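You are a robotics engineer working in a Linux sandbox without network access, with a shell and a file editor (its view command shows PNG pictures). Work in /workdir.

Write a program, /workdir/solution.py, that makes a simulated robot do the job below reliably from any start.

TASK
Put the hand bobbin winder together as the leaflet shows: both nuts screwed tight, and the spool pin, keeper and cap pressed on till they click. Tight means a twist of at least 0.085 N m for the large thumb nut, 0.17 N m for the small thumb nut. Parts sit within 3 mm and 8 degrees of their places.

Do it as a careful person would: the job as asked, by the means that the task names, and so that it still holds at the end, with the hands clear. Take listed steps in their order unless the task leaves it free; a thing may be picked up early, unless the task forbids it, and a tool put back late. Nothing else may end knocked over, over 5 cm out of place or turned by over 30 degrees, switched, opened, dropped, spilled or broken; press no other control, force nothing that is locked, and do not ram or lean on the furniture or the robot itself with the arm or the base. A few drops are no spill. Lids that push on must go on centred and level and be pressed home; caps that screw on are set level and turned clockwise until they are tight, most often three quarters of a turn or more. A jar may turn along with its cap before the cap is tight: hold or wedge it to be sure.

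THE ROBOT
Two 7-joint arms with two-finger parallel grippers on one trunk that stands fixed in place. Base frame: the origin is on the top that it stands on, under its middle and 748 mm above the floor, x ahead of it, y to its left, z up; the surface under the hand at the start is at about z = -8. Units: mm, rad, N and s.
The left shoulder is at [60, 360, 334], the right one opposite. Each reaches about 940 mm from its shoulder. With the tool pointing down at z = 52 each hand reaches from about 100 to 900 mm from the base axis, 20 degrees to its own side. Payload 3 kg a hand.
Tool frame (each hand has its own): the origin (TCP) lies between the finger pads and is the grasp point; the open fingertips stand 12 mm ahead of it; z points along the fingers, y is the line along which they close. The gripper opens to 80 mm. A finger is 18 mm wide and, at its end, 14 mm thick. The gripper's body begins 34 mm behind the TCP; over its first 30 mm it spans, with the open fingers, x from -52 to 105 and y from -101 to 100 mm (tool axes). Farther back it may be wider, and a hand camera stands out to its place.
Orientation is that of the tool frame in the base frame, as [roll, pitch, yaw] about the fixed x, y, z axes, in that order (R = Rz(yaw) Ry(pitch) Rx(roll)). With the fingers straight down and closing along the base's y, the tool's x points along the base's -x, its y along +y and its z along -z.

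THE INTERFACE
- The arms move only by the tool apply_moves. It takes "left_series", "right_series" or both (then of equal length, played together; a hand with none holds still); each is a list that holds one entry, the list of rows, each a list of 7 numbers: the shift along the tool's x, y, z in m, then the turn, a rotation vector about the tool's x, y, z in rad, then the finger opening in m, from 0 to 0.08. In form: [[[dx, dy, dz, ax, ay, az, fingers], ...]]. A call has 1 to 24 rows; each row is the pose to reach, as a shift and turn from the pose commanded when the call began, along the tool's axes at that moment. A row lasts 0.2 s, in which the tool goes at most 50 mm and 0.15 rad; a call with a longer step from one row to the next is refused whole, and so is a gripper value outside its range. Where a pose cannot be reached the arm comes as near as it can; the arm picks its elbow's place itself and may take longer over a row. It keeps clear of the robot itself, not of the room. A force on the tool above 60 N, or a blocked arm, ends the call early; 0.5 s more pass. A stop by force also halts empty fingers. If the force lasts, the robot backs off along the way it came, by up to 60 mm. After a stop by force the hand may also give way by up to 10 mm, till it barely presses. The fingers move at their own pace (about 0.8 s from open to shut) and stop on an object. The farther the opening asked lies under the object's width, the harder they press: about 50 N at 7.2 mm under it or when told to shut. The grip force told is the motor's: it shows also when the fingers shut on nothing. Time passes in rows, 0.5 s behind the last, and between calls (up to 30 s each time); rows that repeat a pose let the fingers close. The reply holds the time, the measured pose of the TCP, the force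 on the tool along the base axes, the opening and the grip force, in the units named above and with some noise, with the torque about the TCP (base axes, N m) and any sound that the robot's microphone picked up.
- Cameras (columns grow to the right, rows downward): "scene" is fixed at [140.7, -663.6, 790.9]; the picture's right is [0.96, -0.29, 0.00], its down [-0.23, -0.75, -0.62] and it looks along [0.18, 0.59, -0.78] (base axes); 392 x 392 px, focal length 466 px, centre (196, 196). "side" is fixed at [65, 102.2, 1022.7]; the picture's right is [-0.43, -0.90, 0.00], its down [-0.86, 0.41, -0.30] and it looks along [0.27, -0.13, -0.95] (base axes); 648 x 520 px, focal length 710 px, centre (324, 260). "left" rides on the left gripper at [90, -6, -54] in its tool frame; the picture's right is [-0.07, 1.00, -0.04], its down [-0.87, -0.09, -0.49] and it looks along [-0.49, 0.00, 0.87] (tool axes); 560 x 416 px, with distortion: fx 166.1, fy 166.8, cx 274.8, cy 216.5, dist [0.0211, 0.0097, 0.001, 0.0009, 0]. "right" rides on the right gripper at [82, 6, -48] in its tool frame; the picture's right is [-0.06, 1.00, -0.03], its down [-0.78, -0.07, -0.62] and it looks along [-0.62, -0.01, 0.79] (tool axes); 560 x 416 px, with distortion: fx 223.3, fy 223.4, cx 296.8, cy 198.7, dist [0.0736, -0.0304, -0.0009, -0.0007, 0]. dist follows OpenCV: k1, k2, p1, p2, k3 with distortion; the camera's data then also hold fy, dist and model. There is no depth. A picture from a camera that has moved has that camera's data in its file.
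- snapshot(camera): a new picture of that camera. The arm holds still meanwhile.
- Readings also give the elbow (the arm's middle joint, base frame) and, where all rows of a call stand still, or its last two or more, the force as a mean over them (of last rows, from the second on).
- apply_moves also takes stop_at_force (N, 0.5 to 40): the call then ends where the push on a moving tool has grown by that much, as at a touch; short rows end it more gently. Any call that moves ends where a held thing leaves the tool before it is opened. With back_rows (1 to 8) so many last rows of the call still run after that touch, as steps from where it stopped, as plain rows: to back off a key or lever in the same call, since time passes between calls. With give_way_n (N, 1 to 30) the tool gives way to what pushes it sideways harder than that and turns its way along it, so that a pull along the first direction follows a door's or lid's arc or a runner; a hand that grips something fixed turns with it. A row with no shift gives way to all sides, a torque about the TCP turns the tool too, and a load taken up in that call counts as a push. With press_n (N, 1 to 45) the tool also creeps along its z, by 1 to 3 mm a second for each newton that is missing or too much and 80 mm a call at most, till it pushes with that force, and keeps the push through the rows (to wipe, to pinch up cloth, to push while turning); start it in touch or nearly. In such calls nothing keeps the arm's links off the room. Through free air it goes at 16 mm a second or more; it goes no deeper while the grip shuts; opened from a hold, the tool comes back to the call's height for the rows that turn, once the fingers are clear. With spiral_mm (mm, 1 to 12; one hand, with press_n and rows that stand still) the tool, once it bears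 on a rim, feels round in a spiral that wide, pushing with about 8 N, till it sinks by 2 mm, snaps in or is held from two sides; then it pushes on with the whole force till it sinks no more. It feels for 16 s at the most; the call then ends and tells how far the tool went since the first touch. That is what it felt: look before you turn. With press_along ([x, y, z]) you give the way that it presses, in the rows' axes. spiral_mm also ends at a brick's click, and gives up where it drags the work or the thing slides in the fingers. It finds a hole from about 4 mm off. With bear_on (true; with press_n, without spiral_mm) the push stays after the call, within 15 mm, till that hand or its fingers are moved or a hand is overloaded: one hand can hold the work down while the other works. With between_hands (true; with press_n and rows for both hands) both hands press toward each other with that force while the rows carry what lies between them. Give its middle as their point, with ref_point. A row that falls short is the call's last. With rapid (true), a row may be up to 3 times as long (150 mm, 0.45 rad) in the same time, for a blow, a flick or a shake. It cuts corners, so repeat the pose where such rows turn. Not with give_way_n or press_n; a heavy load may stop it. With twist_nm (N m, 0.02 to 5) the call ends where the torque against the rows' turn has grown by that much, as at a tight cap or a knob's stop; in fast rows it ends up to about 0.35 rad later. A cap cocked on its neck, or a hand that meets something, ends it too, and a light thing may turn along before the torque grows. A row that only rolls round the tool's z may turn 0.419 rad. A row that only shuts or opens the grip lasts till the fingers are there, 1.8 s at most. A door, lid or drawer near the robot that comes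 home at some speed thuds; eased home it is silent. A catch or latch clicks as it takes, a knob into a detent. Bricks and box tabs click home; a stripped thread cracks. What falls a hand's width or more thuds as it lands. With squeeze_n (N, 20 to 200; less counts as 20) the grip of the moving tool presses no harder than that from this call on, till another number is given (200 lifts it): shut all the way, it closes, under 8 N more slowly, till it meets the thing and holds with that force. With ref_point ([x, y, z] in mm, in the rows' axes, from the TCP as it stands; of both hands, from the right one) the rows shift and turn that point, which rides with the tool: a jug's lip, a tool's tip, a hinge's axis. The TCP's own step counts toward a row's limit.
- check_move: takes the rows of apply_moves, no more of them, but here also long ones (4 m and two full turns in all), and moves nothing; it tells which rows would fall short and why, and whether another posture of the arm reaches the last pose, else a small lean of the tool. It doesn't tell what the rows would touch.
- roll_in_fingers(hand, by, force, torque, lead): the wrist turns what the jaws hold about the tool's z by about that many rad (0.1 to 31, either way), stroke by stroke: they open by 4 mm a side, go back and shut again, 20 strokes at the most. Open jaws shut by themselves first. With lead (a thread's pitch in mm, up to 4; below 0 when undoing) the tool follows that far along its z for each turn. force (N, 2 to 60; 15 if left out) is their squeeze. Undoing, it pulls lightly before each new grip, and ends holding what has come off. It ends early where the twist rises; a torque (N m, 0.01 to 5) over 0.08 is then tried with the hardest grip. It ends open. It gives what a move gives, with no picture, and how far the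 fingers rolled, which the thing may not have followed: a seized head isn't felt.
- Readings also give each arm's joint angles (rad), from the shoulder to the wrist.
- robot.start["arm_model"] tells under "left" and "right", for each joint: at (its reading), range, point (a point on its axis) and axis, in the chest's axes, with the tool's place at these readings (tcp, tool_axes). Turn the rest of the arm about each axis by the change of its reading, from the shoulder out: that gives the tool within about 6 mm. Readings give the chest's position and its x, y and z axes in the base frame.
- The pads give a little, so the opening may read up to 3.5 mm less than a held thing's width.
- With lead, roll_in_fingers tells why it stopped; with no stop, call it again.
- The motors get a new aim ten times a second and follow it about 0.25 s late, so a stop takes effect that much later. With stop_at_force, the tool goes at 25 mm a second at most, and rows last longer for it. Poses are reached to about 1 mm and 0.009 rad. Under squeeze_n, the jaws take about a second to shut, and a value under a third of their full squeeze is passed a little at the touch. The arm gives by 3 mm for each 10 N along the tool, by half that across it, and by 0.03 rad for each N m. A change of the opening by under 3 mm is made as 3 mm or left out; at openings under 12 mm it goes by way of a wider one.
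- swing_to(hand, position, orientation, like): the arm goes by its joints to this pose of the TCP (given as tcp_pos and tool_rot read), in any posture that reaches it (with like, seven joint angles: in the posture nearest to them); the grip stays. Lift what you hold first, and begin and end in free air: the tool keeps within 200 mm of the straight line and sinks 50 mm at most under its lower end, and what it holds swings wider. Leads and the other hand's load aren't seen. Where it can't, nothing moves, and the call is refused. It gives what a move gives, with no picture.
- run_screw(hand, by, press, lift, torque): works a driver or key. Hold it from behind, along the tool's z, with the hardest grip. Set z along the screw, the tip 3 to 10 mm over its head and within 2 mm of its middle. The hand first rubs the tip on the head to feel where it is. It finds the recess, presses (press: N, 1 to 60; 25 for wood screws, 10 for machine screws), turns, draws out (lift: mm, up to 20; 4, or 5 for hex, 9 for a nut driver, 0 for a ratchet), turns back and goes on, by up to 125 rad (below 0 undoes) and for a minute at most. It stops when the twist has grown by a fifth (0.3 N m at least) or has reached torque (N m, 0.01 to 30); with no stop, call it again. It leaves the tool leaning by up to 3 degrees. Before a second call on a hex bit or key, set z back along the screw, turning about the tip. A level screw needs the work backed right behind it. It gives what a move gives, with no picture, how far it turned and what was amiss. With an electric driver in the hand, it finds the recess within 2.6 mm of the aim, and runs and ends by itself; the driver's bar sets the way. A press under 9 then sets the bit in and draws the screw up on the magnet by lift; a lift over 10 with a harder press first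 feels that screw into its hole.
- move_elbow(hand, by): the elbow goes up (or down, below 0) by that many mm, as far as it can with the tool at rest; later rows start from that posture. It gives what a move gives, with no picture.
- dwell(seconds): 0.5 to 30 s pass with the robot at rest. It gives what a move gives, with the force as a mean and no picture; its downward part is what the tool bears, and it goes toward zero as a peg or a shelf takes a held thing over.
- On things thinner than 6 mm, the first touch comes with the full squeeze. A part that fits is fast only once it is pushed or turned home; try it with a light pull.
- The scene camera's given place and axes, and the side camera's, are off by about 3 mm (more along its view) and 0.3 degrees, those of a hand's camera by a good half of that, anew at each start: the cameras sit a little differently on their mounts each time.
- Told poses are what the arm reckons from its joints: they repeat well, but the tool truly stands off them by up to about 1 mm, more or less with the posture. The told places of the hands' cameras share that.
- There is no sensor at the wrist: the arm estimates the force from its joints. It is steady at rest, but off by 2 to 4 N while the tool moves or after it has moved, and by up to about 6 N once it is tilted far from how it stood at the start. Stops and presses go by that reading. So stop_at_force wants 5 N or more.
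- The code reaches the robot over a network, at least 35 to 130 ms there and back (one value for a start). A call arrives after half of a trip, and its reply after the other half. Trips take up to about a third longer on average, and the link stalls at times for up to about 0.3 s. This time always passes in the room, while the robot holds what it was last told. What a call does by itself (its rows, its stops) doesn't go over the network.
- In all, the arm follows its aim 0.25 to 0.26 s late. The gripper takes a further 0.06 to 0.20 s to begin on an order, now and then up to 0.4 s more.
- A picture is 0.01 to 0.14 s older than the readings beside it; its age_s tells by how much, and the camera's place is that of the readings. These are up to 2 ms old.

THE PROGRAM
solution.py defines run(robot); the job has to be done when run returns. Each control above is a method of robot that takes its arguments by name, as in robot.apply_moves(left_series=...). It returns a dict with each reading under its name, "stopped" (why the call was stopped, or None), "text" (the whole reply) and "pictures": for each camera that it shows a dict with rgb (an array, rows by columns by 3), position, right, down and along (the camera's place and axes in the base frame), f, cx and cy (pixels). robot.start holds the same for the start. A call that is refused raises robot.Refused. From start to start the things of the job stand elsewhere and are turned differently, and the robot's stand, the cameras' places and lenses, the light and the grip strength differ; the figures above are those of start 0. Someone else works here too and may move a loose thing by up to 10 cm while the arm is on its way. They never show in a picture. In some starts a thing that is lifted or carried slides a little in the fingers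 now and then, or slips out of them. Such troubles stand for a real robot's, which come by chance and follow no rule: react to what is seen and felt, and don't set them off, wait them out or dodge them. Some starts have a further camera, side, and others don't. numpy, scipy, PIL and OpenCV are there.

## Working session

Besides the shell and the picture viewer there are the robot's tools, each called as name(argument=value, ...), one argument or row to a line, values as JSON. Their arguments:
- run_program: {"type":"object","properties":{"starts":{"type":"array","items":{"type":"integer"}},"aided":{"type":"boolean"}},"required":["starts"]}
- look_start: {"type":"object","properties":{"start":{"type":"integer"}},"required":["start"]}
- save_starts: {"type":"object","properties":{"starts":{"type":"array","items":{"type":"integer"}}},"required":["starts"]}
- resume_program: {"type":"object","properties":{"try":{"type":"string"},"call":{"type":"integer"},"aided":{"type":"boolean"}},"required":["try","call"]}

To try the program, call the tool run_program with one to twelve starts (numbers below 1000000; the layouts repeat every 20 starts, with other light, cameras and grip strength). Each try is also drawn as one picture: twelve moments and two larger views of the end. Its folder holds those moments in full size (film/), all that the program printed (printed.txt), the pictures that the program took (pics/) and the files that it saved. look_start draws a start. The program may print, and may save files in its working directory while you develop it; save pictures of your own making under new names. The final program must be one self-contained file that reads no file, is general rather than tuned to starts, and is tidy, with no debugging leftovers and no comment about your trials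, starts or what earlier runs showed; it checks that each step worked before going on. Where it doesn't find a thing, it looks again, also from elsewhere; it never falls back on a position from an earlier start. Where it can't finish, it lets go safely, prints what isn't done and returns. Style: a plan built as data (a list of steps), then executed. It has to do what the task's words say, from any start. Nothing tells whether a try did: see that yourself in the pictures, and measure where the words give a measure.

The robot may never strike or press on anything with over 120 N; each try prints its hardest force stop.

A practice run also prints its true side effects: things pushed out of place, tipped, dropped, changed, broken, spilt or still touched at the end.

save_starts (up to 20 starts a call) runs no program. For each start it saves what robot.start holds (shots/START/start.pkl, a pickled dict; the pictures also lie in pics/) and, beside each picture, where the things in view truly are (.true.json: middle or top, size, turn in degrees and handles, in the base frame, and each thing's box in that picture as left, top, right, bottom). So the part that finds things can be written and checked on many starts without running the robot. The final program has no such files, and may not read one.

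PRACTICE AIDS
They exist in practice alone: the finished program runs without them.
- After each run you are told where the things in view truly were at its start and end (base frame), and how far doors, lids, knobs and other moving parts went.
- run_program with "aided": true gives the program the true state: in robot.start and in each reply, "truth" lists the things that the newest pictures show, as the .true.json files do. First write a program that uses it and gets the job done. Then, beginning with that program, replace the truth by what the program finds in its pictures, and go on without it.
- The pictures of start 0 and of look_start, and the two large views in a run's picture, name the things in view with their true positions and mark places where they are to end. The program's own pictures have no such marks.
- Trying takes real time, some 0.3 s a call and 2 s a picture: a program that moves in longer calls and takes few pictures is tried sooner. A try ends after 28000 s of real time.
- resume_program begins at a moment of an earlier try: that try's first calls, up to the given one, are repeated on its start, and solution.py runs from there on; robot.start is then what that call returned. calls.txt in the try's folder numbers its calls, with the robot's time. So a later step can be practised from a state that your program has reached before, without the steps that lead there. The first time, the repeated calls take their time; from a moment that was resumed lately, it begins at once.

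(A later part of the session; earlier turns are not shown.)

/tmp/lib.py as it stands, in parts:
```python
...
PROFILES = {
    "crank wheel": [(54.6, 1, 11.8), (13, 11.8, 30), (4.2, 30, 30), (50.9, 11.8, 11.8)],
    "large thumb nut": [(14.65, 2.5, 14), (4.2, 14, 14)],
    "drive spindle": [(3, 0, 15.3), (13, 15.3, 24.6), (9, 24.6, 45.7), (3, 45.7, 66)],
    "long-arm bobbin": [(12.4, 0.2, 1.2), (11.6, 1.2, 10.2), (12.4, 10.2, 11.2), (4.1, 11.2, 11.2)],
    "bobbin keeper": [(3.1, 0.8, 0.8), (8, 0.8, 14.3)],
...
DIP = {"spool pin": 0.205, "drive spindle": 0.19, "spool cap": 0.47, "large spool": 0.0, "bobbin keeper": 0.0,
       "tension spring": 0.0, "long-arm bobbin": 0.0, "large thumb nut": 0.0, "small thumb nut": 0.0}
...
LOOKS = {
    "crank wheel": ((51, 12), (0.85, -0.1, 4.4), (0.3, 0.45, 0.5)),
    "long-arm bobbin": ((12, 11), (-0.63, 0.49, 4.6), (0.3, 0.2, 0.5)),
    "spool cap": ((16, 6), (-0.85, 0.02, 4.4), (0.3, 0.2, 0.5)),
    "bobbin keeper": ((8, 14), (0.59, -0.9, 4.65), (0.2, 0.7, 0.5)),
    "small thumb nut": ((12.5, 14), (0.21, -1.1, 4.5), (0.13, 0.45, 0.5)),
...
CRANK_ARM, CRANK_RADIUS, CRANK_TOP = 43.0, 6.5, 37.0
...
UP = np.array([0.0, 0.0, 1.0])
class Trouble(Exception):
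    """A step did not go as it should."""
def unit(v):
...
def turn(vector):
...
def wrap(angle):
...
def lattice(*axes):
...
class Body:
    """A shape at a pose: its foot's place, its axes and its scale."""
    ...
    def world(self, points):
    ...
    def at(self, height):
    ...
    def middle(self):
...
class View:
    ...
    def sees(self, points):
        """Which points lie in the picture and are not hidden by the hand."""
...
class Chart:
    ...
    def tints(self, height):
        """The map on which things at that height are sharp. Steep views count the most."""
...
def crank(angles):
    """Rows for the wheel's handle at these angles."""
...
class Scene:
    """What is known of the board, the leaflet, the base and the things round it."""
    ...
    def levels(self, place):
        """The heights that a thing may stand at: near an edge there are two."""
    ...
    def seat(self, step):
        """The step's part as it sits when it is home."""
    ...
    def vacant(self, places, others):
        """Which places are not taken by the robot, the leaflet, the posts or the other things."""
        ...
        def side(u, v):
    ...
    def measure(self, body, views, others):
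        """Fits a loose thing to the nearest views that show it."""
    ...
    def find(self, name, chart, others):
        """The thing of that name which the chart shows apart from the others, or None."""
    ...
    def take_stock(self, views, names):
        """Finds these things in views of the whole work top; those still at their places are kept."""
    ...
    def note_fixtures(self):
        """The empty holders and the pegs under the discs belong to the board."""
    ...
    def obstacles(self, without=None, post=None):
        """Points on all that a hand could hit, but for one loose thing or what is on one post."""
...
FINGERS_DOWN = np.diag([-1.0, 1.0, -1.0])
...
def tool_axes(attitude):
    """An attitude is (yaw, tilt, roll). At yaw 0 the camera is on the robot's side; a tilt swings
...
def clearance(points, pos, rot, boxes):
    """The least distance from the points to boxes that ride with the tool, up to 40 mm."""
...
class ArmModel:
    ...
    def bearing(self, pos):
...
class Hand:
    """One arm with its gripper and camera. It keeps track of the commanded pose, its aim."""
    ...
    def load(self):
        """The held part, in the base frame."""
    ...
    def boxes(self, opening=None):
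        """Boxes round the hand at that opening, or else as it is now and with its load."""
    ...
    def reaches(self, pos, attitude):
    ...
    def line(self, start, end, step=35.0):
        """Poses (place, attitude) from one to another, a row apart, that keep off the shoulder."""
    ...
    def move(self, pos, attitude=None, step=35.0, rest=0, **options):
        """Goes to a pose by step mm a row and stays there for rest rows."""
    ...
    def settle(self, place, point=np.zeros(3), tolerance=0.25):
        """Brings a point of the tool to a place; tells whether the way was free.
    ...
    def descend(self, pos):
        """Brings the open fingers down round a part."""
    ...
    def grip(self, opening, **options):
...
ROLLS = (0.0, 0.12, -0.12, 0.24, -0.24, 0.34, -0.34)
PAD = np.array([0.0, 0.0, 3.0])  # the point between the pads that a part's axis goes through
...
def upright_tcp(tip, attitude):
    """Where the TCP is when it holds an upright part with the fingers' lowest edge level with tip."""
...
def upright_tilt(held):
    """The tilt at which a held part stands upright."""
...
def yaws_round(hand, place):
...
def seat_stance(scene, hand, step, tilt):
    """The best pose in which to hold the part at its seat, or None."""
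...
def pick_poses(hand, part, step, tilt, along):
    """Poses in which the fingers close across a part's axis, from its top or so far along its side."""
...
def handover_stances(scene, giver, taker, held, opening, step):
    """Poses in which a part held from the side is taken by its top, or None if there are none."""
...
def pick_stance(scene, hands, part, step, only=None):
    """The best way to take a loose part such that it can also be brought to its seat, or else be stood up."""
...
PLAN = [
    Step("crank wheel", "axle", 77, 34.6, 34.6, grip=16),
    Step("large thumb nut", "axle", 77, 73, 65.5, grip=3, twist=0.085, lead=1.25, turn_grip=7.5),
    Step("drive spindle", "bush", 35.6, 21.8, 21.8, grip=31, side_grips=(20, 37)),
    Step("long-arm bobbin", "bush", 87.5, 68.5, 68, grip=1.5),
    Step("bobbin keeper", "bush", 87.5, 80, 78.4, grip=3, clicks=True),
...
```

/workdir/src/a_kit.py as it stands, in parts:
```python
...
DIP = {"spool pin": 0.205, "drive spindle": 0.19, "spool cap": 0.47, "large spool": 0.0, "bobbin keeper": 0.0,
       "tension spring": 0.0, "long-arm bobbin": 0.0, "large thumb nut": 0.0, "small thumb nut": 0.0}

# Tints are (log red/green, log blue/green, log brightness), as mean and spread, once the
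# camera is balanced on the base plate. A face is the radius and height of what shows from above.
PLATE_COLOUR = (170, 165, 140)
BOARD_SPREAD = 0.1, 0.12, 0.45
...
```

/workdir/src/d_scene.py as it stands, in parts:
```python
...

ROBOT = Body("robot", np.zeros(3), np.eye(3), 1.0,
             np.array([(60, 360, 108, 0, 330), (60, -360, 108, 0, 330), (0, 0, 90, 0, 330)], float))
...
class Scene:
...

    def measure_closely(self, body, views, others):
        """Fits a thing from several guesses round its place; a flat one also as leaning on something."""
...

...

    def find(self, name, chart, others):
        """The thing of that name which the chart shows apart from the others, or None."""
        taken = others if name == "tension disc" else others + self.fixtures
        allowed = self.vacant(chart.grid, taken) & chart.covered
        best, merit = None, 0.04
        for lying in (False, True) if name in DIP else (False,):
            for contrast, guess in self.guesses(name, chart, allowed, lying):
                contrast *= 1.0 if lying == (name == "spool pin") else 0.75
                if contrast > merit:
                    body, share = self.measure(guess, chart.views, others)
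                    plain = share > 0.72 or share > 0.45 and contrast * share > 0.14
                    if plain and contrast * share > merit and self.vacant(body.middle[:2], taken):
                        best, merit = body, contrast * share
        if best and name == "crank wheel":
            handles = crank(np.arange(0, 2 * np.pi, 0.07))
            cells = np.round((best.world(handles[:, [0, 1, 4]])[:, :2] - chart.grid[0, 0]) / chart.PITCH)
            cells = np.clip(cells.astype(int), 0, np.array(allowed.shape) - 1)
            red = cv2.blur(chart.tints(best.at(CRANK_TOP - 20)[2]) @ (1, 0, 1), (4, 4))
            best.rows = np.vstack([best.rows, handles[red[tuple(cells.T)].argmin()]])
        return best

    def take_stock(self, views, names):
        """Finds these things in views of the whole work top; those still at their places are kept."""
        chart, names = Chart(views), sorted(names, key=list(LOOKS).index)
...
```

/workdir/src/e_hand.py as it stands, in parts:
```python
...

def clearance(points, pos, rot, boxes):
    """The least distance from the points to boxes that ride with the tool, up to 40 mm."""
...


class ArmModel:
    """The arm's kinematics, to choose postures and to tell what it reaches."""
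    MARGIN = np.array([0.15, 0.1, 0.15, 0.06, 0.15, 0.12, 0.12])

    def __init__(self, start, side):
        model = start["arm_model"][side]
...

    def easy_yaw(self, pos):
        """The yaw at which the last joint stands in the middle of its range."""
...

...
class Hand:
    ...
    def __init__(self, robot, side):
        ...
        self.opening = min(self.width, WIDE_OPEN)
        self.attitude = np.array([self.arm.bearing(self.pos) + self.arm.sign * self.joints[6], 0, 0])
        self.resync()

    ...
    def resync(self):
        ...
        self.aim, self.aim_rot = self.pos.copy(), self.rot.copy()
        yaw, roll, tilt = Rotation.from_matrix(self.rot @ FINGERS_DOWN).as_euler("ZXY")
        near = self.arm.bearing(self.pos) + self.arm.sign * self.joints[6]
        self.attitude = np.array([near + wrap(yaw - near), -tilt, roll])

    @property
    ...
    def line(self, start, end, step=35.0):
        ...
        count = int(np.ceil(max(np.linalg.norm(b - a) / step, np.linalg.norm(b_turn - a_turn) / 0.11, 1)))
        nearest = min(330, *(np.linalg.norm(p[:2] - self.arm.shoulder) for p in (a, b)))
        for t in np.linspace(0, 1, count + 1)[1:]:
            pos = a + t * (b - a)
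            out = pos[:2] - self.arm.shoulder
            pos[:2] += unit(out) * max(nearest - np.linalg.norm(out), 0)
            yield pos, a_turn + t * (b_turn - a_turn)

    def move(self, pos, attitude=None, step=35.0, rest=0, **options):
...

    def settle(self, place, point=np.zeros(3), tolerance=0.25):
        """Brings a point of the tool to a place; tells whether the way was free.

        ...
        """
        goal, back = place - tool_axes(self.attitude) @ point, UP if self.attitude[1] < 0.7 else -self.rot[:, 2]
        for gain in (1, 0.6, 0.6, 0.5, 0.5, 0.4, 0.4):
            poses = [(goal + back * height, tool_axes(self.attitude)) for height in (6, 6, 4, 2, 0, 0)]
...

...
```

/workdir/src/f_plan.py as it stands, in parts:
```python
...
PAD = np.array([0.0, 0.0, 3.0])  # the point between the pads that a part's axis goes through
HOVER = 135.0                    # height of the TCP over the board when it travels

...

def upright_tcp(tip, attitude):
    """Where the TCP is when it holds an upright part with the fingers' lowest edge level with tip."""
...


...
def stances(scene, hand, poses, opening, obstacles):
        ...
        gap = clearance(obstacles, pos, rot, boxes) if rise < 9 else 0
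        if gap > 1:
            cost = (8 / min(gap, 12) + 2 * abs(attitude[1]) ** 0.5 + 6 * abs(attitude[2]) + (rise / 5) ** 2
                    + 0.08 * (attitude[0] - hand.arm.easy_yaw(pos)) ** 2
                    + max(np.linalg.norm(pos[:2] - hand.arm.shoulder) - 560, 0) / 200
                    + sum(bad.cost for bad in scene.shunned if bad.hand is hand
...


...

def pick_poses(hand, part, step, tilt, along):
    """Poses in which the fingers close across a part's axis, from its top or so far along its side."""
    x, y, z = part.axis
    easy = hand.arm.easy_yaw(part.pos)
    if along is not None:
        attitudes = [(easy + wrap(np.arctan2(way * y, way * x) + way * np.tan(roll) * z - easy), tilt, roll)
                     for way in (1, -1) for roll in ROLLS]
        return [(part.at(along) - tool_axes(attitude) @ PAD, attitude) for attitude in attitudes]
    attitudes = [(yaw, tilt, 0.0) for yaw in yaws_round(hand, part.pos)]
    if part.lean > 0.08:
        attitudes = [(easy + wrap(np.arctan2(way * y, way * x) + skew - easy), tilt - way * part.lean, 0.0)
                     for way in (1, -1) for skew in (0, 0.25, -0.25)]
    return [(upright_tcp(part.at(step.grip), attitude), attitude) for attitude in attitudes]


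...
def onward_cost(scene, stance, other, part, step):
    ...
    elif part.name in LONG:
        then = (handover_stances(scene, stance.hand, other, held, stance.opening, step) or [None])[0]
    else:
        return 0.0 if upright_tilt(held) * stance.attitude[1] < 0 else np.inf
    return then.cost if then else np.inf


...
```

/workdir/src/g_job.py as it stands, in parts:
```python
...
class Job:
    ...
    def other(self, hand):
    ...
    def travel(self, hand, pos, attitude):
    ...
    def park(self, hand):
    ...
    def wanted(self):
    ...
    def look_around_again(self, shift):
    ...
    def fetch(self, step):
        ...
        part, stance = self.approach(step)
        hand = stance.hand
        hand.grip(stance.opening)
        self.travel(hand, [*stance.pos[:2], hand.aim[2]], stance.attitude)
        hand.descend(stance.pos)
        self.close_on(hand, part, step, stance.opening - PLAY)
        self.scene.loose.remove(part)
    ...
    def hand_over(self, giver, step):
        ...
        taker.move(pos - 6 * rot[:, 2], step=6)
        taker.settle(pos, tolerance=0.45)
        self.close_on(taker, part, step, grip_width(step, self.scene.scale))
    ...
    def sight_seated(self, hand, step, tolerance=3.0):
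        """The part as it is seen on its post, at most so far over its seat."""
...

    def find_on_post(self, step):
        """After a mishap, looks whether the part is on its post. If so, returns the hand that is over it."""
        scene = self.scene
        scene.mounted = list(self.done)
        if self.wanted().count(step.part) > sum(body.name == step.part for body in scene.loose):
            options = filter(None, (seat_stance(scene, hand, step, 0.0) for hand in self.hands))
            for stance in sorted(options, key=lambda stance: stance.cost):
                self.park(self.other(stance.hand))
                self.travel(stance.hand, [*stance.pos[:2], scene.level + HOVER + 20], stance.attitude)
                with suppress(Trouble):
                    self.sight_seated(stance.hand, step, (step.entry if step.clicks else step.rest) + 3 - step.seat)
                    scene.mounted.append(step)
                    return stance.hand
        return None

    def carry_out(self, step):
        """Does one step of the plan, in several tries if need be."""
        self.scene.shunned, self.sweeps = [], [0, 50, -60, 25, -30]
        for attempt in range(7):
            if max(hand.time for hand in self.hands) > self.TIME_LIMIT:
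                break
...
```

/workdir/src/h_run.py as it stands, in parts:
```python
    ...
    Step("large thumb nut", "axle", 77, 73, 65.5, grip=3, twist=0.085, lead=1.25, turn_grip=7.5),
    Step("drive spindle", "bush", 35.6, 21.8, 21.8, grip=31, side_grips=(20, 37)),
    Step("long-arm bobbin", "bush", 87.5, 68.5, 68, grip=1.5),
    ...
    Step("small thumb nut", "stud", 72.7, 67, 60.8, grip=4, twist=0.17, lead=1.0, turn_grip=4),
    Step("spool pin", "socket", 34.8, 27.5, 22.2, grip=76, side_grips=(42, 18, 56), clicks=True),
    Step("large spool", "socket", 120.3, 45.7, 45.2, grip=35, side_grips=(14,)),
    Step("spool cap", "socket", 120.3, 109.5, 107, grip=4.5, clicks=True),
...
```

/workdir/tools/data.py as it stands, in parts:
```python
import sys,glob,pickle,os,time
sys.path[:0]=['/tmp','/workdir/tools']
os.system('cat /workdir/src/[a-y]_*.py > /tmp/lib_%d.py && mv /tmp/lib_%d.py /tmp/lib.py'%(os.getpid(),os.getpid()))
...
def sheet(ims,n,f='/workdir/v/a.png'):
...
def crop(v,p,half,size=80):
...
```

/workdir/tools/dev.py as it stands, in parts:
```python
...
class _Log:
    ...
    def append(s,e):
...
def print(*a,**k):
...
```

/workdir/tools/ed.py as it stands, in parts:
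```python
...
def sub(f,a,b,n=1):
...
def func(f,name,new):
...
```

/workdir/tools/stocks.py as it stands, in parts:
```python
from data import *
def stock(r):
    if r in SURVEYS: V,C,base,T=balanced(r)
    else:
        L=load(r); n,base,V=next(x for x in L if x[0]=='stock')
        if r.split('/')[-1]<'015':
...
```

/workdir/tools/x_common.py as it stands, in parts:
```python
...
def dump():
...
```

```bash
cd /workdir && W=170 ./dv 030_start101 "STEP tension disc" | grep -v "swing_to\|locate_base\|sight_load\|dwell\|roll_in" | head -100
```

```text
 902 #485 STEP tension disc
 909 #492 follow 47 tension disc [308.01 297.1 18.65] [0.65 -0.49 -0.23] ax [0. 0. 1.] q 0.71 TRUE-est [-0.7 0.4 0.6] tilt 0
 909 #492 stance right [308.01 297.21 28.87] [2.39 -0.3 0. ] cost 4.6
 922 #499 right {'squeeze_n': 200.0} [308.4,297.4,29.0] F [0.8,-0.2,3.0] M -0.03 w 29.6 
 922 #499 held [-3.04 0. 12.51] tilt -0.295
 927 #502 right [297.8,264.4,160.0] F [-0.3,-1.1,1.5] M 0.0 w 48.6 heard: thud
 930 #504 DROP tension disc [297.14 264.6 159.4 ] [(array([298.,264.,7.]),0),(array([306.,362.,19.]),0)]
 930 #504 PRINT tension disc: dropped on purpose
 961 #519 fit 49 <genexpr> tension disc d [-0.21 -1.08 0.95] w [0. 0. 0.] q 0.16 TRUE-est [47.1 137.5 -32.8] tilt 0
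 986 #531 follow 50 tension disc [305.28 362.19 18.9 ] [0.46 -0.29 -0.57] ax [0. 0. 1.] q 0.84 TRUE-est [0.3 0.1 0.7] tilt 0
 986 #531 stance left [306.83 361.19 29.37] [-0.58 -0.45 0. ] cost 4.6
 996 #537 left {'squeeze_n': 200.0} [306.7,361.3,29.6] F [-0.8,-0.4,-0.2] M 0.13 w 29.9 
 996 #537 held [-4.93 -0. 12.68] tilt -0.454
1026 #553 left [252.8,128.8,50.9] F [-0.5,-1.0,1.2] M 0.01 w 29.9 stopped by force
1026 #553 lowered [-79.85 -33.22 35.71] rest 34.8 [0.73 -0.45 0. ]
1033 #560 fit 54 <genexpr> tension disc d [0.46 0.17 0.13] w [0. 0. 0.] q 0.72 TRUE-est [0.1 -0.5 1.5] tilt 0
1033 #560 STEP tension disc
1073 #593 stock 55 6 of 6 [('pool cap',345,-309,13),('humb nut',416,403,12),('ge spool',428,208,34),('pool pin',331,470,14,'L'),('n spring',430,346,12),('ion disc',297,26
1089 #603 follow 56 tension disc [297.27 264.52 7.49] [0.73 -0.26 -0.78] ax [0. 0. 1.] q 0.75 TRUE-est [-0. -0.3 0.3] tilt 0
1089 #603 stance right [297.96 266. 20.41] [1.59 -0.3 0. ] cost 4.4
1100 #609 right {'squeeze_n': 200.0} [298.3,265.9,20.1] F [0.1,-1.3,5.7] M 0.26 w 29.6 
1100 #609 held [-3.1 0. 15.44] tilt -0.302
1104 #612 right [281.9,220.0,159.7] F [0.0,0.6,3.2] M 0.38 w 48.6 heard: thud
1107 #614 DROP tension disc [282.03 220.14 159.4 ] [(array([281.,220.,7.]),0),(array([252.,128.,40.]),0)]
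1107 #614 PRINT tension disc: dropped on purpose
1138 #631 fit 58 <genexpr> tension disc d [0.84 -0.27 -2.48] w [0. 0. 0.] q 0.63 TRUE-est [-0.3 0.9 -0.6] tilt 0
1138 #631 fit 59 <genexpr> tension disc d [0.87 -0.32 -5.07] w [0. 0. 0.] q 0.63 TRUE-est [-0.4 0.9 -1. ] tilt 0
1143 #637 fit 61 <genexpr> tension disc d [0.69 -0.51 -2.51] w [0. 0. 0.] q 0.59 TRUE-est [-0.3 1.1 -1.1] tilt 0
1143 #637 STEP tension spring
1150 #643 follow 62 tension spring [430.09 345.93 12.1 ] [0.1 -1.89 -0.13] ax [0. 0. 1.] q 0.64 TRUE-est [-0.2 1. 1. ] tilt 0
1150 #643 stance right [429.81 343.81 20.72] [3.67 -0.15 0. ] cost 4.3
1165 #651 right {'squeeze_n': 20} [429.9,343.7,20.3] F [-0.8,-1.0,3.5] M 0.23 w 13.3 
1165 #651 held [-1.88 -0. 15.48] tilt -0.148
1173 #655 right [291.8,176.6,159.4] F [1.7,-0.3,2.2] M 0.13 w 32.3 heard: thud
1176 #657 DROP tension spring [292.13 177.17 159.4 ] [(array([312.,207.,12.]),90)]
1176 #657 PRINT tension spring: dropped on purpose
1207 #674 fit 64 <genexpr> tension spring d [-1.26 -0.22 -0.72] w [0. 0. 0.] q 0.19 TRUE-est [61.8 79.9 -40.3] tilt 90
1269 #716 stock 65 5 of 5 [('pool cap',345,-309,13),('humb nut',416,403,12),('ge spool',428,208,34),('pool pin',331,470,14,'L'),('n spring',312,209,12)]
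1286 #726 follow 66 tension spring [311.64 208.74 11.6 ] [1.12 -1.83 0.88] ax [-0.93 -0.36 0.02] q 0.73 TRUE-est [-0.8 0.1 -0.5] tilt 90
1350 #769 stock 67 5 of 5 [('pool cap',345,-309,13),('humb nut',416,403,12),('ge spool',428,208,34),('pool pin',331,470,14,'L'),('n spring',313,208,12)]
1366 #778 follow 68 tension spring [312.52 208.16 11.54] [-0.62 -1.53 -5.05] ax [-0.4 0.92 0.01] q 0.74 TRUE-est [0.1 0.4 5.5] tilt 90
1429 #819 stock 69 5 of 5 [('pool cap',345,-309,13),('humb nut',416,403,12),('ge spool',428,208,34),('pool pin',331,470,14,'L'),('n spring',312,210,13,'L')]
1485 #859 stock 70 5 of 5 [('pool cap',345,-309,13),('humb nut',416,403,12),('ge spool',428,208,34),('pool pin',331,470,14,'L'),('n spring',312,209,12)]
1500 #868 follow 71 tension spring [311.78 208.86 11.79] [0.34 -3.01 -0.62] ax [0. 0. 1.] q 0.46 TRUE-est [-0.1 1.1 0.8] tilt 90
1500 #868 stance right [312.12 205.86 18.71] [4.14 0. 0. ] cost 6.2
1518 #873 right [312.2,206.7,21.4] F [1.2,-1.4,3.5] M 0.28 w 22.4 stopped by force
1518 #873 PRINT tension spring: the hand met something on its way down
1554 #891 follow 72 tension spring [312.12 205.86 11.17] [-0. 0.24 0.06] ax [0. 0. 1.] q 0.44 TRUE-est [-0.1 1.9 0.8] tilt 90
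1554 #891 stance right [311.88 206.48 19.97] [2.14 -0.15 0. ] cost 7.3
1569 #896 right {'squeeze_n': 20} [311.6,206.7,20.2] F [1.3,-1.7,4.2] M 0.25 w 14.6 
1569 #896 held [-1.65 -0. 16.16] tilt -0.150
1573 #899 INHAND true-kin (tool) [1. 0.6 -0.9] tilt 90 kin 0
1574 #901 INHAND true-kin (tool) [0.8 0.7 -1. ] tilt 90 kin 0
1588 #908 right [251.8,128.7,87.7] F [0.9,0.2,4.8] M 0.31 w 14.6 stopped by force
1588 #909 INHAND true-kin (tool) [1.9 0.5 -5.4] tilt 90 kin 0
1590 #910 right {'press_n': 12} [251.5,128.0,87.7] F [1.3,1.6,10.4] M 0.28 w 14.6 
1592 #911 right {'press_n': 12} [251.6,128.0,87.7] F [1.3,1.6,10.4] M 0.28 w 14.6 
1596 #915 INHAND true-kin (tool) [2.2 0.1 -4.5] tilt 90 kin 0
1598 #917 INHAND true-kin (tool) [1.5 0.4 -5.3] tilt 90 kin 0
1606 #921 right [251.6,128.2,87.8] F [2.2,0.3,4.6] M 0.26 w 14.6 stopped by force
1606 #922 INHAND true-kin (tool) [2.2 0.2 -5.2] tilt 90 kin 0
1608 #923 right {'press_n': 12} [251.7,128.1,87.8] F [1.7,-0.2,11.8] M 0.27 w 14.6 
1610 #924 right {'press_n': 12} [251.7,128.1,87.8] F [1.6,-0.2,11.7] M 0.28 w 14.6 
1614 #928 INHAND true-kin (tool) [1.9 0.5 -5.3] tilt 89 kin 0
1616 #930 INHAND true-kin (tool) [2.1 0.9 -5.3] tilt 89 kin 0
1631 #938 right [251.3,128.7,87.8] F [-0.2,-1.1,5.5] M 0.05 w 14.6 stopped by force
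1631 #939 INHAND true-kin (tool) [1.7 0. -5.3] tilt 90 kin 0
1633 #940 right {'press_n': 12} [251.4,128.5,87.8] F [0.1,-0.2,10.7] M 0.05 w 14.6 
1635 #941 right {'press_n': 12} [251.4,128.5,87.8] F [0.1,-0.2,10.8] M 0.04 w 14.6 
1638 #943 PRINT tension spring: it does not go down on its post
1649 #948 right [285.7,-154.1,20.3] F [0.4,0.4,2.8] M 0.26 w 14.6 stopped by force
1675 #963 follow 82 tension spring [285.63 -154.91 11.65] [0.92 -0.65 -1.1 ] ax [0.06 1. -0.06] q 0.59 TRUE-est [-0.6 -1.4 1.4] tilt 90
1735 #1003 stock 83 5 of 5 [('pool cap',345,-309,13),('humb nut',416,403,12),('ge spool',428,208,34),('pool pin',331,470,14,'L'),('n spring',286,-156,12)]
1750 #1012 follow 84 tension spring [285.85 -156.13 11.53] [1.06 1.02 -4.16] ax [0.09 0.99 -0.1 ] q 0.54 TRUE-est [-0.9 -1.9 4.6] tilt 90
1750 #1012 PRINT tension spring: no hand can get at it
1765 #1018 PRINT tension spring: no hand can get at it
1767 #1020 PRINT tension spring: no hand can get at it
1768 #1022 PRINT tension spring: no hand can get at it
1770 #1024 PRINT Stopped: the tension spring could not be put on. Not done: tension spring,small thumb nut,spool pin,large spool,spool cap
1772 #1026 PRINT confirmed 7 real 2131 cpu 106 mem 269
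```

```bash
cd /workdir && for r in 100 102 103 106 110 111; do echo == $r; grep "DROP\|PRINT\|follow" runs/030_start$r/dev.txt | tail -n 22 | grep -v "dropped on" | sed 's/  */ /g' | cut -c1-170 | tac | sed '/DROP/q' | tac | uniq -f 3 | head -8; done; grep -h "genexpr> tension disc" runs/02[49]*/dev.txt | sed 's/.*d \[\([^]]*\)\].*q \([0-9.]*\).*/\1 \2/' | awk '{printf "%s ", $3}'
```

```text
== 100
 604 #288 DROP drive spindle [440.54 10.61 174.63] [(array([441., 1., 11.]), 101)]
 920 #498 PRINT drive spindle: no hand can get at it
 937 #511 PRINT Stopped: the drive spindle could not be put on. Not done: drive spindle, long-arm bobbin, bobbin keeper, tension disc, tension disc, tension spring, small
 939 #513 PRINT confirmed 2 real 1178 cpu 72 mem 259
== 102
1935 #1045 DROP spool pin [392.55 -57.66 205.81] [(array([407., -73., 44.]), 40)]
2268 #1264 PRINT spool pin: it was not found
2540 #1411 PRINT Stopped: the spool pin could not be put on. Not done: spool pin, large spool, spool cap
2541 #1413 PRINT confirmed 9 real 3023 cpu 127 mem 260
== 103
1762 #917 DROP spool pin [399.83 178.38 173.09] [(array([400., 213., 48.]), 40)]
2093 #1136 PRINT spool pin: it was not found
2361 #1279 PRINT Stopped: the spool pin could not be put on. Not done: spool pin, large spool, spool cap
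2363 #1281 PRINT confirmed 9 real 2950 cpu 132 mem 261
== 106
1841 #1017 DROP spool pin [392.48 127.41 130.08] [(array([392., 153., 44.]), 40)]
1972 #1098 follow 137 spool pin [390.82 170.91 51.31] [ 5.37 -31.23 -42.91] ax [ 0.16 -0.95 -0.27] q 0.42 TRUE-est [-4.2 13.3 35.6] tilt 40
1979 #1104 follow 138 spool pin [396.19 139.68 8.4 ] GONE
1985 #1110 follow 139 spool pin [396.19 139.68 8.4 ] GONE
2158 #1232 follow 143 spool pin [391.01 171.4 50.01] [ 4.34 -30.56 -36.09] ax [ 0.14 -0.97 -0.2 ] q 0.52 TRUE-est [-3.4 12.2 30.1] tilt 40
2165 #1238 follow 144 spool pin [395.36 140.84 13.92] GONE
2171 #1244 follow 145 spool pin [395.36 140.84 13.92] GONE
2171 #1244 PRINT spool pin: it was not found
== 110
1564 #826 DROP large spool [420.67 23.37 175.73] [(array([555., -55., 13.]), 90)]
1876 #1040 PRINT large spool: no hand can get at it
1891 #1053 PRINT Stopped: the large spool could not be put on. Not done: large spool, spool cap
1892 #1055 PRINT confirmed 10 real 2695 cpu 88 mem 259
== 111
 143 #83 DROP crank wheel [ 397.69 -137.27 154.28] [(array([ 401., -150., 28.]), 13)]
 457 #297 PRINT crank wheel: it was not found
 722 #442 PRINT Stopped: the crank wheel could not be put on. Not done: crank wheel, large thumb nut, drive spindle, long-arm bobbin, bobbin keeper, tension disc, tension
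 723 #444 PRINT confirmed 0 real 658 cpu 44 mem 258
0.94 -0.03 0.72 0.87 0.01 0.17 -0.87 -0.5 -1.71 -1.34 -0.18 -0.63 -1.21 -1.13 0.56 0.74 -0.18 -0.34 0.72 -0.83 -0.32 0.61 -0.84 -0.51 0.01 0.94 0.24 0.5 -0.95 2.39 -0.17 2.28 -0.56 -0.89 -0.27 0.04 0.62 -0.55 
```

```bash
cd /workdir && cat > tools/rebuild.py <<'E'
from stocks import *
def rebuild(r,nsteps,last=-1):
    """scene as at the first stock, then with nsteps mounted and the stock views number `last`"""
    L=load(r); S=[i for i,e in enumerate(L.E) if e[0]=='stock']
    n,base,V=L[S[0]]; sc=Scene(base,V); sc.take_stock(V,[s.part for s in PLAN]+['holder']*2); sc.note_fixtures()
    sc.mounted=PLAN[:nsteps]
    n,sc.base,V=L[S[last]]; sc.take_stock(V,[s.part for s in PLAN[nsteps:]])
    return sc,V,L
class FakeRobot:
    def __init__(s,k): s.start=tr.start(k%20)
def hands(k): R=FakeRobot(k); return [Hand(R,'left'),Hand(R,'right')]
E
./py <<'E'
import re
ims=[]
for r,name in ((102,'spool pin'),(103,'spool pin'),(106,'spool pin'),(111,'crank wheel'),(100,'drive spindle'),(110,'large spool')):
    r='030_start%d'%r
    l=[x for x in open('runs/%s/dev.txt'%r) if 'DROP '+name in x][-1]
    p=np.array(eval(re.search(r'array\((\[.*?\])',l).group(1)))
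    L=load(r); S=[i for i,e in enumerate(L.E) if e[0]=='stock']; n,b,V=L[S[-1]]
    V=sorted([v for v in V if v.sees(p)],key=lambda v:np.linalg.norm(v.pos-p))[:2]
    ims+=[crop(v,p,110,260) for v in V]
sheet(ims,4)
E
```

```text
(no output)
```

View /workdir/v/a.png

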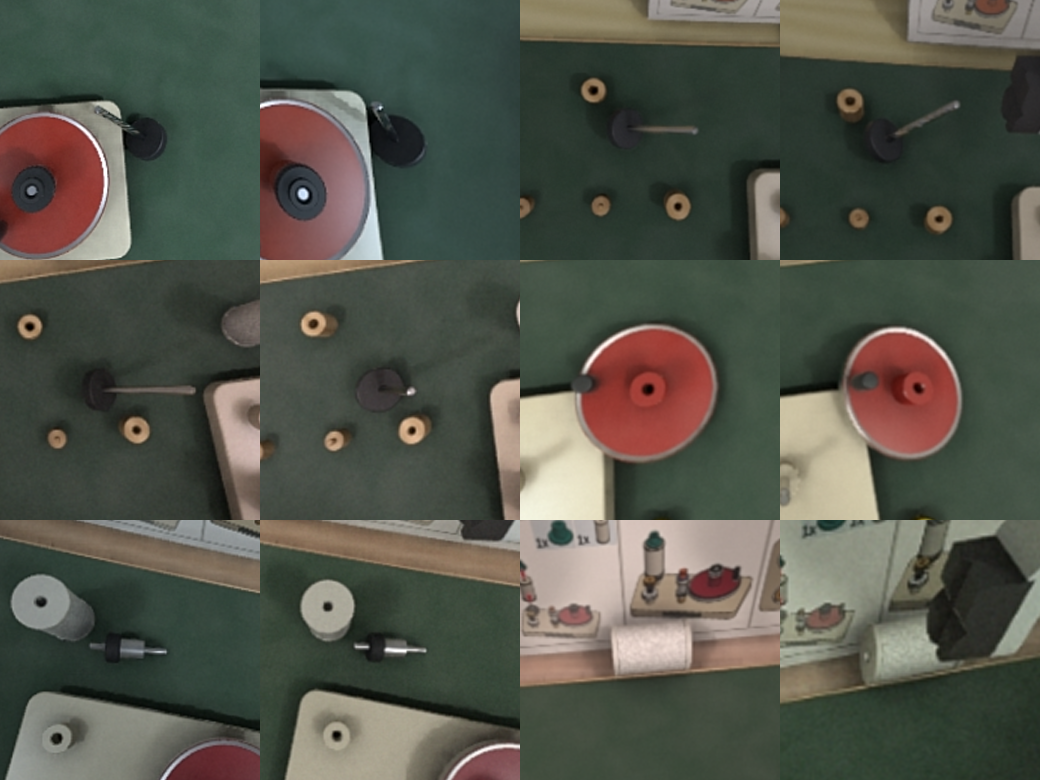

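```bash
cd /workdir && cp -r src old/src_030 && cat tools/ed.py && python3 - <<'E'
import sys; sys.path.insert(0,'/workdir/tools'); from ed import *
sub('a','''"large thumb nut": 0.0, "small thumb nut": 0.0}
''','''"large thumb nut": 0.0, "small thumb nut": 0.0}
# How far a part leans when it is propped up: the pin on its own stub, a flat part on an edge.
PROPPED = {"spool pin": 0.7, "crank wheel": 0.22, "tension disc": 0.25, "long-arm bobbin": 0.25,
           "large thumb nut": 0.25, "small thumb nut": 0.25, "spool cap": 0.25}
''')
sub('d','''ROBOT = Body(''','''def propped(body):
    """Poses in which a thing that was taken for upright leans to one side or another."""
    lean, face = PROPPED[body.name], LOOKS[body.name][0][1]
    lowest = min(low * np.cos(lean) - r * np.sin(lean) for r, low, _ in PROFILES[body.name])
    for heading in np.linspace(0, 2 * np.pi, int(6 + 14 * lean), endpoint=False):
        rot = turn([lean * np.cos(heading), lean * np.sin(heading), 0])
        yield replace(body, pos=body.pos - body.scale * np.r_[face * rot[:2, 2], lowest], rot=rot)


ROBOT = Body(''')
func('d','measure_closely','''    def best_fit(self, guesses, views, others):
        return max((self.measure(guess, views, others) for guess in guesses), key=lambda result: result[1])

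    def measure_closely(self, body, views, others):
        """Fits a thing from several guesses round its place."""
        if body.lean > 0.05:
            return self.measure(body, views, others)
        guesses = [replace(body, pos=[*body.pos[:2] + offset, level])
                   for offset in lattice((-2.5, 2.5), (-2.5, 2.5)) for level in self.levels(body.pos) | {body.pos[2]}]
        found, share = self.best_fit([body, *guesses], views, others)
        if share < 0.6 and body.name in PROPPED:
            leaning = self.best_fit(propped(body), views, others)
            if leaning[1] > max(share + 0.15, 0.55):
                return leaning
        return found, share
''')
func('d','find','''    def find(self, name, chart, others):
        """The thing of that name which the chart shows apart from the others, or None."""
        def rate(contrast, body, share):
            plain = share > 0.72 or share > 0.45 and contrast * share > 0.14
            if plain and contrast * share > rated[-1][0] and self.vacant(body.middle[:2], taken):
                rated.append((contrast * share, share, body))

        taken = others if name == "tension disc" else others + self.fixtures
        allowed = self.vacant(chart.grid, taken) & chart.covered
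        rated = [(0.04, 0.0, None)]
        for lying in (False, True) if name in DIP else (False,):
            for contrast, guess in self.guesses(name, chart, allowed, lying):
                contrast *= 1.0 if lying == (name == "spool pin") else 0.75
                if contrast > rated[-1][0]:
                    rate(contrast, *self.measure(guess, chart.views, others))
        _, share, body = rated[-1]
        if share < 0.62 and name in PROPPED:
            for contrast, guess in self.guesses(name, chart, allowed, False):
                leaning = self.best_fit(propped(guess), chart.views, others) if contrast > 0.1 else (None, 0.0)
                if leaning[1] > max(share + 0.08, 0.55):
                    body, share = leaning
        return with_handle(body, chart) if body and name == "crank wheel" else body
''')
sub('d','''def propped(body):''','''def with_handle(wheel, chart):
    """The wheel with its handle, which stands where the wheel looks the least red."""
    handles = crank(np.arange(0, 2 * np.pi, 0.07))
    cells = np.round((wheel.world(handles[:, [0, 1, 4]])[:, :2] - chart.grid[0, 0]) / chart.PITCH)
    cells = np.clip(cells.astype(int), 0, np.array(chart.covered.shape) - 1)
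    red = cv2.blur(chart.tints(wheel.at(CRANK_TOP - 20)[2]) @ (1, 0, 1), (4, 4))
    return replace(wheel, rows=np.vstack([wheel.rows, handles[red[tuple(cells.T)].argmin()]]))


def propped(body):''')
func('f','upright_tcp','''def upright_tcp(tip, attitude, axis=UP):
    """Where the TCP is when it holds a part by its top, with the fingers' foremost edge level with tip."""
    rot = tool_axes(attitude)
    return tip + 9 * axis * abs(axis @ rot[:, ::2]).sum() - rot @ PAD
''')
sub('f','upright_tcp(part.at(step.grip), attitude), attitude)','upright_tcp(part.at(step.grip), attitude, part.axis), attitude)')
sub('f','''        then = (handover_stances(scene, stance.hand, other, held, stance.opening, step) or [None])[0]
    else:
        return 0.0 if upright_tilt(held) * stance.attitude[1] < 0 else np.inf
    return then.cost if then else np.inf''','''        then = (handover_stances(scene, stance.hand, other, held, stance.opening, step) or [None])[0]
    else:
        return 0.0 if upright_tilt(held) * stance.attitude[1] < 0 else DETOUR
    return then.cost if then else DETOUR''')
sub('f','''HOVER = 135.0 ''','''DETOUR = 25.0                    # the cost of first moving a part to a better place
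HOVER = 135.0 ''')
sub('h','side_grips=(20, 37)','side_grips=(20, 37, 58)')
sub('h','side_grips=(42, 18, 56)','side_grips=(42, 18, 56, 85)')
sub('h','side_grips=(14,)','side_grips=(14, 48)')
E
./py <<'E'
from rebuild import *
for r,k,name in ((102,9,'spool pin'),(103,9,'spool pin'),(106,9,'spool pin'),(111,0,'crank wheel'),(100,2,'drive spindle'),(110,10,'large spool'),(101,7,'tension spring')):
    t=time.time(); sc,V,L=rebuild('030_start%d'%r,k); H=hands(r)
    b=next((b for b in sc.loose if b.name==name),None)
    print(r,name,b and (b.middle,b.axis,round(np.degrees(b.lean)),round(sc.measure(b,V,[])[1],2)),round(time.time()-t))
    if b:
        t=time.time(); s=pick_stance(sc,H,b,PLAN[k]); print('   ',s and (s.hand.side,s.pos,s.attitude,round(s.cost,1)),round(time.time()-t))
a=H[0].arm; print([(np.linalg.norm(p-a.tcp)).round() for p in a.points],(a.points[5]-a.tcp)@a.tool)
E
```

```text
import re
def sub(f,a,b,n=1):
    f=f if '/' in f else __import__('glob').glob('/workdir/src/%s_*.py'%f)[0]
    s=open(f).read(); assert s.count(a)>=1,(f,a); open(f,'w').write(s.replace(a,b,n))
def func(f,name,new):
    "replace a def (function or method) by new text"
    f=__import__('glob').glob('/workdir/src/%s_*.py'%f)[0]; s=open(f).read()
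    m=re.search(r'^( *)def %s\(.*\n(?:(?:\1 +.*)?\n)*?(?=\n*(?:^ {0,%s}\S|\Z))'%(name,'4' if re.search(r'^    def %s\('%name,s,re.M) else '0'),s,re.M); assert m,name
    open(f,'w').write(s[:m.start()]+new.lstrip('\n')+s[m.end():])
102 spool pin (array([407.64, -72.93,  42.52]), array([0.31, 0.57, 0.76]), 40, 0.82) 36
    None 0
103 spool pin (array([400.37, 213.97,  47.95]), array([ 0.01, -0.64,  0.77]), 39, 0.6) 52
    ('left', array([401.29, 190.02,  77.17]), array([-1.3 , -0.69,  0.  ]), np.float64(3.2)) 0
106 spool pin (array([391.24, 152.66,  43.35]), array([ 0.02, -0.64,  0.77]), 40, 0.74) 35
    ('left', array([392.04, 128.72,  71.99]), array([-1.54, -0.7 ,  0.  ]), np.float64(3.0)) 0
111 crank wheel (array([ 400.93, -149.3 ,   23.95]), array([ 0.04, -0.22,  0.98]), 13, 0.86) 25
    ('right', array([ 401.25, -152.11,   36.63]), array([1.49, 0.22, 0.  ]), np.float64(2.4)) 0
100 drive spindle (array([442.08,   1.17,  10.16]), array([ 0.02, -0.98, -0.2 ]), 102, 0.69) 26
    ('right', array([439.09,  11.35,  23.43]), array([ 1.55,  0.15, -0.24]), np.float64(34.2)) 0
110 large spool (array([553.6 , -55.56,  13.62]), array([ 0.07, -1.  ,  0.  ]), 90, 0.86) 23
    None 0
101 tension spring (array([ 285.85, -156.13,   11.53]), array([0., 0., 1.]), 0, 0.5) 21
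    ('right', array([ 285.88, -155.68,   20.28]), array([ 1.52, -0.15,  0.  ]), np.float64(2.9)) 1
[np.float64(405.0), np.float64(405.0), np.float64(609.0), np.float64(563.0), np.float64(225.0), np.float64(225.0), np.float64(100.0)] [  81.73  -32.59 -206.91]
```

```bash
cd /workdir; ./py <<'E'
from rebuild import *
sc,V,L=rebuild('030_start102',9); H=hands(102)
pickle.dump(sc,open('/tmp/sc102.pkl','wb'))
b=next(b for b in sc.loose if b.name=='spool pin'); st=PLAN[9]
ob=sc.obstacles(without=b)
print(sc.seat(PLAN[0]).pos,b.at(76),b.top)
for tilt in (0,-0.3,-0.6):
  for h in H:
    for p,a in pick_poses(h,b,st,tilt,None)[::3]:
        print(h.side,p,np.array(a),round(clearance(ob,p,tool_axes(a),h.boxes(15)),1),h.reaches(p,a),h.reaches(p+90*UP,a))
h=H[0]
for yaw in (0.3,0.5,0.7):
  g=(np.array([264,81,145.])+turn([0,0,yaw])@(60,0,0),np.array([yaw,-0.45,0]))
  W=list(h.line((np.array([334,320,145.]),np.array([-0.93,-0.45,0])),g))
  print(yaw,''.join('.X'[not h.reaches(p,a)] for p,a in W),[round(np.linalg.norm((p-207*tool_axes(a)[:,2])[:2]-h.arm.shoulder)) for p,a in W])
E
grep -A8 "1120 #609" runs/030_start103/dev.txt | cut -c1-330
```

```text
[368.82  -4.25  37.76] [415.5  -58.47  61.8 ] [422.1  -46.32  78.02]
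left [419.22 -51.63  70.93] [ 1.07 -0.71  0.  ] 0.0 True True
left [419.22 -51.63  70.93] [-2.07  0.71  0.  ] 0.0 True True
right [419.22 -51.63  70.93] [ 1.07 -0.71  0.  ] 0.0 True True
right [419.22 -51.63  70.93] [4.21 0.71 0.  ] 0.0 True True
left [420.2  -49.83  71.97] [ 1.07 -1.01  0.  ] 0.0 True True
left [419.55 -51.01  73.12] [-2.07  0.41  0.  ] 0.0 True True
right [420.2  -49.83  71.97] [ 1.07 -1.01  0.  ] 0.0 True True
right [419.55 -51.01  73.12] [4.21 0.41 0.  ] 0.0 True True
left [420.76 -48.79  72.1 ] [ 1.07 -1.31  0.  ] 0.0 True True
left [419.53 -51.06  74.3 ] [-2.07  0.11  0.  ] 0.0 True True
right [420.76 -48.79  72.1 ] [ 1.07 -1.31  0.  ] 0.0 True True
right [419.53 -51.06  74.3 ] [4.21 0.11 0.  ] 0.0 True True
0.3 ............ [357, 366, 374, 382, 390, 396, 401, 406, 410, 414, 417, 419]
0.5 .............. [355, 363, 370, 376, 382, 386, 390, 393, 394, 396, 396, 396, 395, 394]
0.7 ............... [355, 362, 368, 373, 377, 380, 382, 383, 383, 382, 380, 378, 375, 371, 367]
1120 #609     apply_moves left {'squeeze_n': 200.0} [334.4, 320.1, 33.1] F [-0.6, -0.5, 0.3] M 0.03 w 31.0 
1120 #609   held [-4.71  0.   12.24] tilt -0.447
1128 #612     apply_moves left  [287.5, 200.7, 145.4] F [1.6, 0.1, -0.7] M 0.05 w 31.0 left hand out of reach, approached as far as the arm can: row 16 (row 16: joint 2, 4 at its end (1 is at the shoulder); short by 9.0 mm and 0.122 rad)
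1136 #615     swing_to left  [371.0, 142.2, 289.3] F [-0.6, 0.4, -2.1] M -0.01 w 31.0 
1141 #616     apply_moves left  [267.5, 134.8, 166.0] F [1.0, 0.4, 2.1] M 0.08 w 31.0 left hand out of reach, approached as far as the arm can: row 18 (row 18: joint 4 at its end (1 is at the shoulder); short by 10.0 mm and 0.105 rad)
1149 #619     swing_to left  [317.3, 80.9, 289.2] F [0.2, -0.2, 0.2] M 0.12 w 31.0 
1149 #619 PRINT tension disc: the left arm fell short of its goal
1161 #624     apply_moves left  [371.3, -224.3, 24.5] F [1.0, -0.7, 1.2] M 0.08 w 31.0 stopped by force
1172 #629     swing_to left  [360.3, 620.2, 289.7] F [-0.6, -0.7, -1.6] M 0.06 w 43.1 
1176 #631     swing_to left  [360.4, 619.7, 290.2] F [-1.0, -1.6, 0.1] M 0.02 w 43.1 
```

```bash
cd /workdir && ls tools && python3 - <<'E'
import sys; sys.path.insert(0,'/workdir/tools'); from ed import *
sub('e','''def clearance(''','''def attitude_of(rot, near):
    """The attitude of a tool with these axes, with the yaw that is nearest to a given one."""
    yaw, roll, tilt = Rotation.from_matrix(rot @ FINGERS_DOWN).as_euler("ZXY")
    return np.array([near + wrap(yaw - near), -tilt, roll])


def clearance(''')
sub('e','''        yaw, roll, tilt = Rotation.from_matrix(self.rot @ FINGERS_DOWN).as_euler("ZXY")
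        near = self.arm.bearing(self.pos) + self.arm.sign * self.joints[6]
        self.attitude = np.array([near + wrap(yaw - near), -tilt, roll])
''','''        self.attitude = attitude_of(self.rot, self.arm.bearing(self.pos) + self.arm.sign * self.joints[6])
''')
sub('e','''        self.attitude = np.array([self.arm.bearing(self.pos) + self.arm.sign * self.joints[6], 0, 0])
''','')
sub('e','''    def easy_yaw(''','''    def outreach(self, pos, attitude):
        """The way from the shoulder out to the wrist, as seen from above."""
        return (pos - self.WRIST * tool_axes(attitude)[:, 2])[:2] - self.shoulder

    def easy_yaw(''')
sub('e','''0.12, 0.12])
''','''0.12, 0.12])
    WRIST = 207.0  # how far the wrist lies behind the TCP
''')
sub('e','''        nearest = min(330, *(np.linalg.norm(p[:2] - self.arm.shoulder) for p in (a, b)))
        for t in np.linspace(0, 1, count + 1)[1:]:
            pos = a + t * (b - a)
            out = pos[:2] - self.arm.shoulder
            pos[:2] += unit(out) * max(nearest - np.linalg.norm(out), 0)
            yield pos, a_turn + t * (b_turn - a_turn)
''','''        nearest = min(330, *(np.linalg.norm(self.arm.outreach(*pose)) for pose in (start, end)))
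        for t in np.linspace(0, 1, count + 1)[1:]:
            pos, attitude = a + t * (b - a), a_turn + t * (b_turn - a_turn)
            out = self.arm.outreach(pos, attitude)
            pos[:2] += unit(out) * max(nearest - np.linalg.norm(out), 0)
            yield pos, attitude
''')
sub('e','point=np.zeros(3), tolerance=0.25):','point=np.zeros(3), tolerance=0.25, back=UP):')
sub('e','''        goal, back = place - tool_axes(self.attitude) @ point, UP if self.attitude[1] < 0.7 else -self.rot[:, 2]
''','''        goal = place - tool_axes(self.attitude) @ point
''')
func('e','descend','''    def descend(self, pos, back=UP):
        """Brings the open fingers down round a part."""
        if (self.move(pos + 6 * back, step=5, stop_at_force=12)["stopped"]
                or not self.settle(pos, tolerance=0.45, back=back)):
            raise Trouble("the hand met something on its way down")
''')
sub('g','taker.settle(pos, tolerance=0.45)','taker.settle(pos, tolerance=0.45, back=-rot[:, 2])')
sub('g','''        hand = stance.hand
        hand.grip(stance.opening)
        self.travel(hand, [*stance.pos[:2], hand.aim[2]], stance.attitude)
        hand.descend(stance.pos)
''','''        hand, back = stance.hand, UP if part.lying else part.axis
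        hand.grip(stance.opening)
        self.travel(hand, stance.pos + back * (hand.aim - stance.pos)[2] / back[2], stance.attitude)
        hand.descend(stance.pos, back)
''')
func('f','pick_poses','''def pick_poses(hand, part, step, tilt, along):
    """Poses in which the fingers close across a part's axis, from its top or so far along its side."""
    x, y, z = part.axis
    if along is None:
        lean = turn(part.lean * unit(np.array([-y, x, 0])))
        attitudes = [attitude_of(lean @ tool_axes((yaw, tilt, 0)), yaw) for yaw in yaws_round(hand, part.pos)]
        return [(upright_tcp(part.at(step.grip), attitude, part.axis), attitude) for attitude in attitudes]
    easy = hand.arm.easy_yaw(part.pos)
    attitudes = [(easy + wrap(np.arctan2(way * y, way * x) + way * np.tan(roll) * z - easy), tilt, roll)
                 for way in (1, -1) for roll in ROLLS]
    return [(part.at(along) - tool_axes(attitude) @ PAD, attitude) for attitude in attitudes]
''')
sub('f','''        if gap > 1:
            cost''','''        if gap > 1:
            out = np.linalg.norm(hand.arm.outreach(pos, attitude))
            cost''')
sub('f','''max(np.linalg.norm(pos[:2] - hand.arm.shoulder) - 560, 0) / 200''','''max((out - 560) / 200, (335 - out) / 25, 0)''')
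func('g','find_on_post','''    def find_on_post(self, step):
        """After a mishap, looks whether the part is on its post. If so, returns the hand that is over it."""
        def missing():
            return self.wanted().count(step.part) > sum(body.name == step.part for body in scene.loose)

        scene = self.scene
        if step not in scene.mounted and missing() and self.sweeps:
            self.look_around_again(self.sweeps.pop(0))
        scene.mounted = list(self.done)
        if missing():
            options = filter(None, (seat_stance(scene, hand, step, 0.0) for hand in self.hands))
            for stance in sorted(options, key=lambda stance: stance.cost):
                self.park(self.other(stance.hand))
                self.travel(stance.hand, [*stance.pos[:2], scene.level + HOVER + 20], stance.attitude)
                with suppress(Trouble):
                    self.sight_seated(stance.hand, step, (step.entry if step.clicks else step.rest) + 3 - step.seat)
                    scene.mounted.append(step)
                    return stance.hand
        return None
''')
E
for f in tools/*plan*; do echo "--- $f"; cat $f; done
```

```text
cam.py
data.py
dev.py
e1.py
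e2.py
e3.py
e4.py
ed.py
fitbase.py
fitparts.py
ik0.py
lib0.py
rebuild.py
reg.py
stocks.py
tr.py
vis0.py
x1.py
x2.py
x3.py
x_common.py
x_drop.py
x_nut.py
x_park.py
x_roll.py
x_screw.py
--- tools/*plan*cat: 'tools/*plan*': No such file or directory
```

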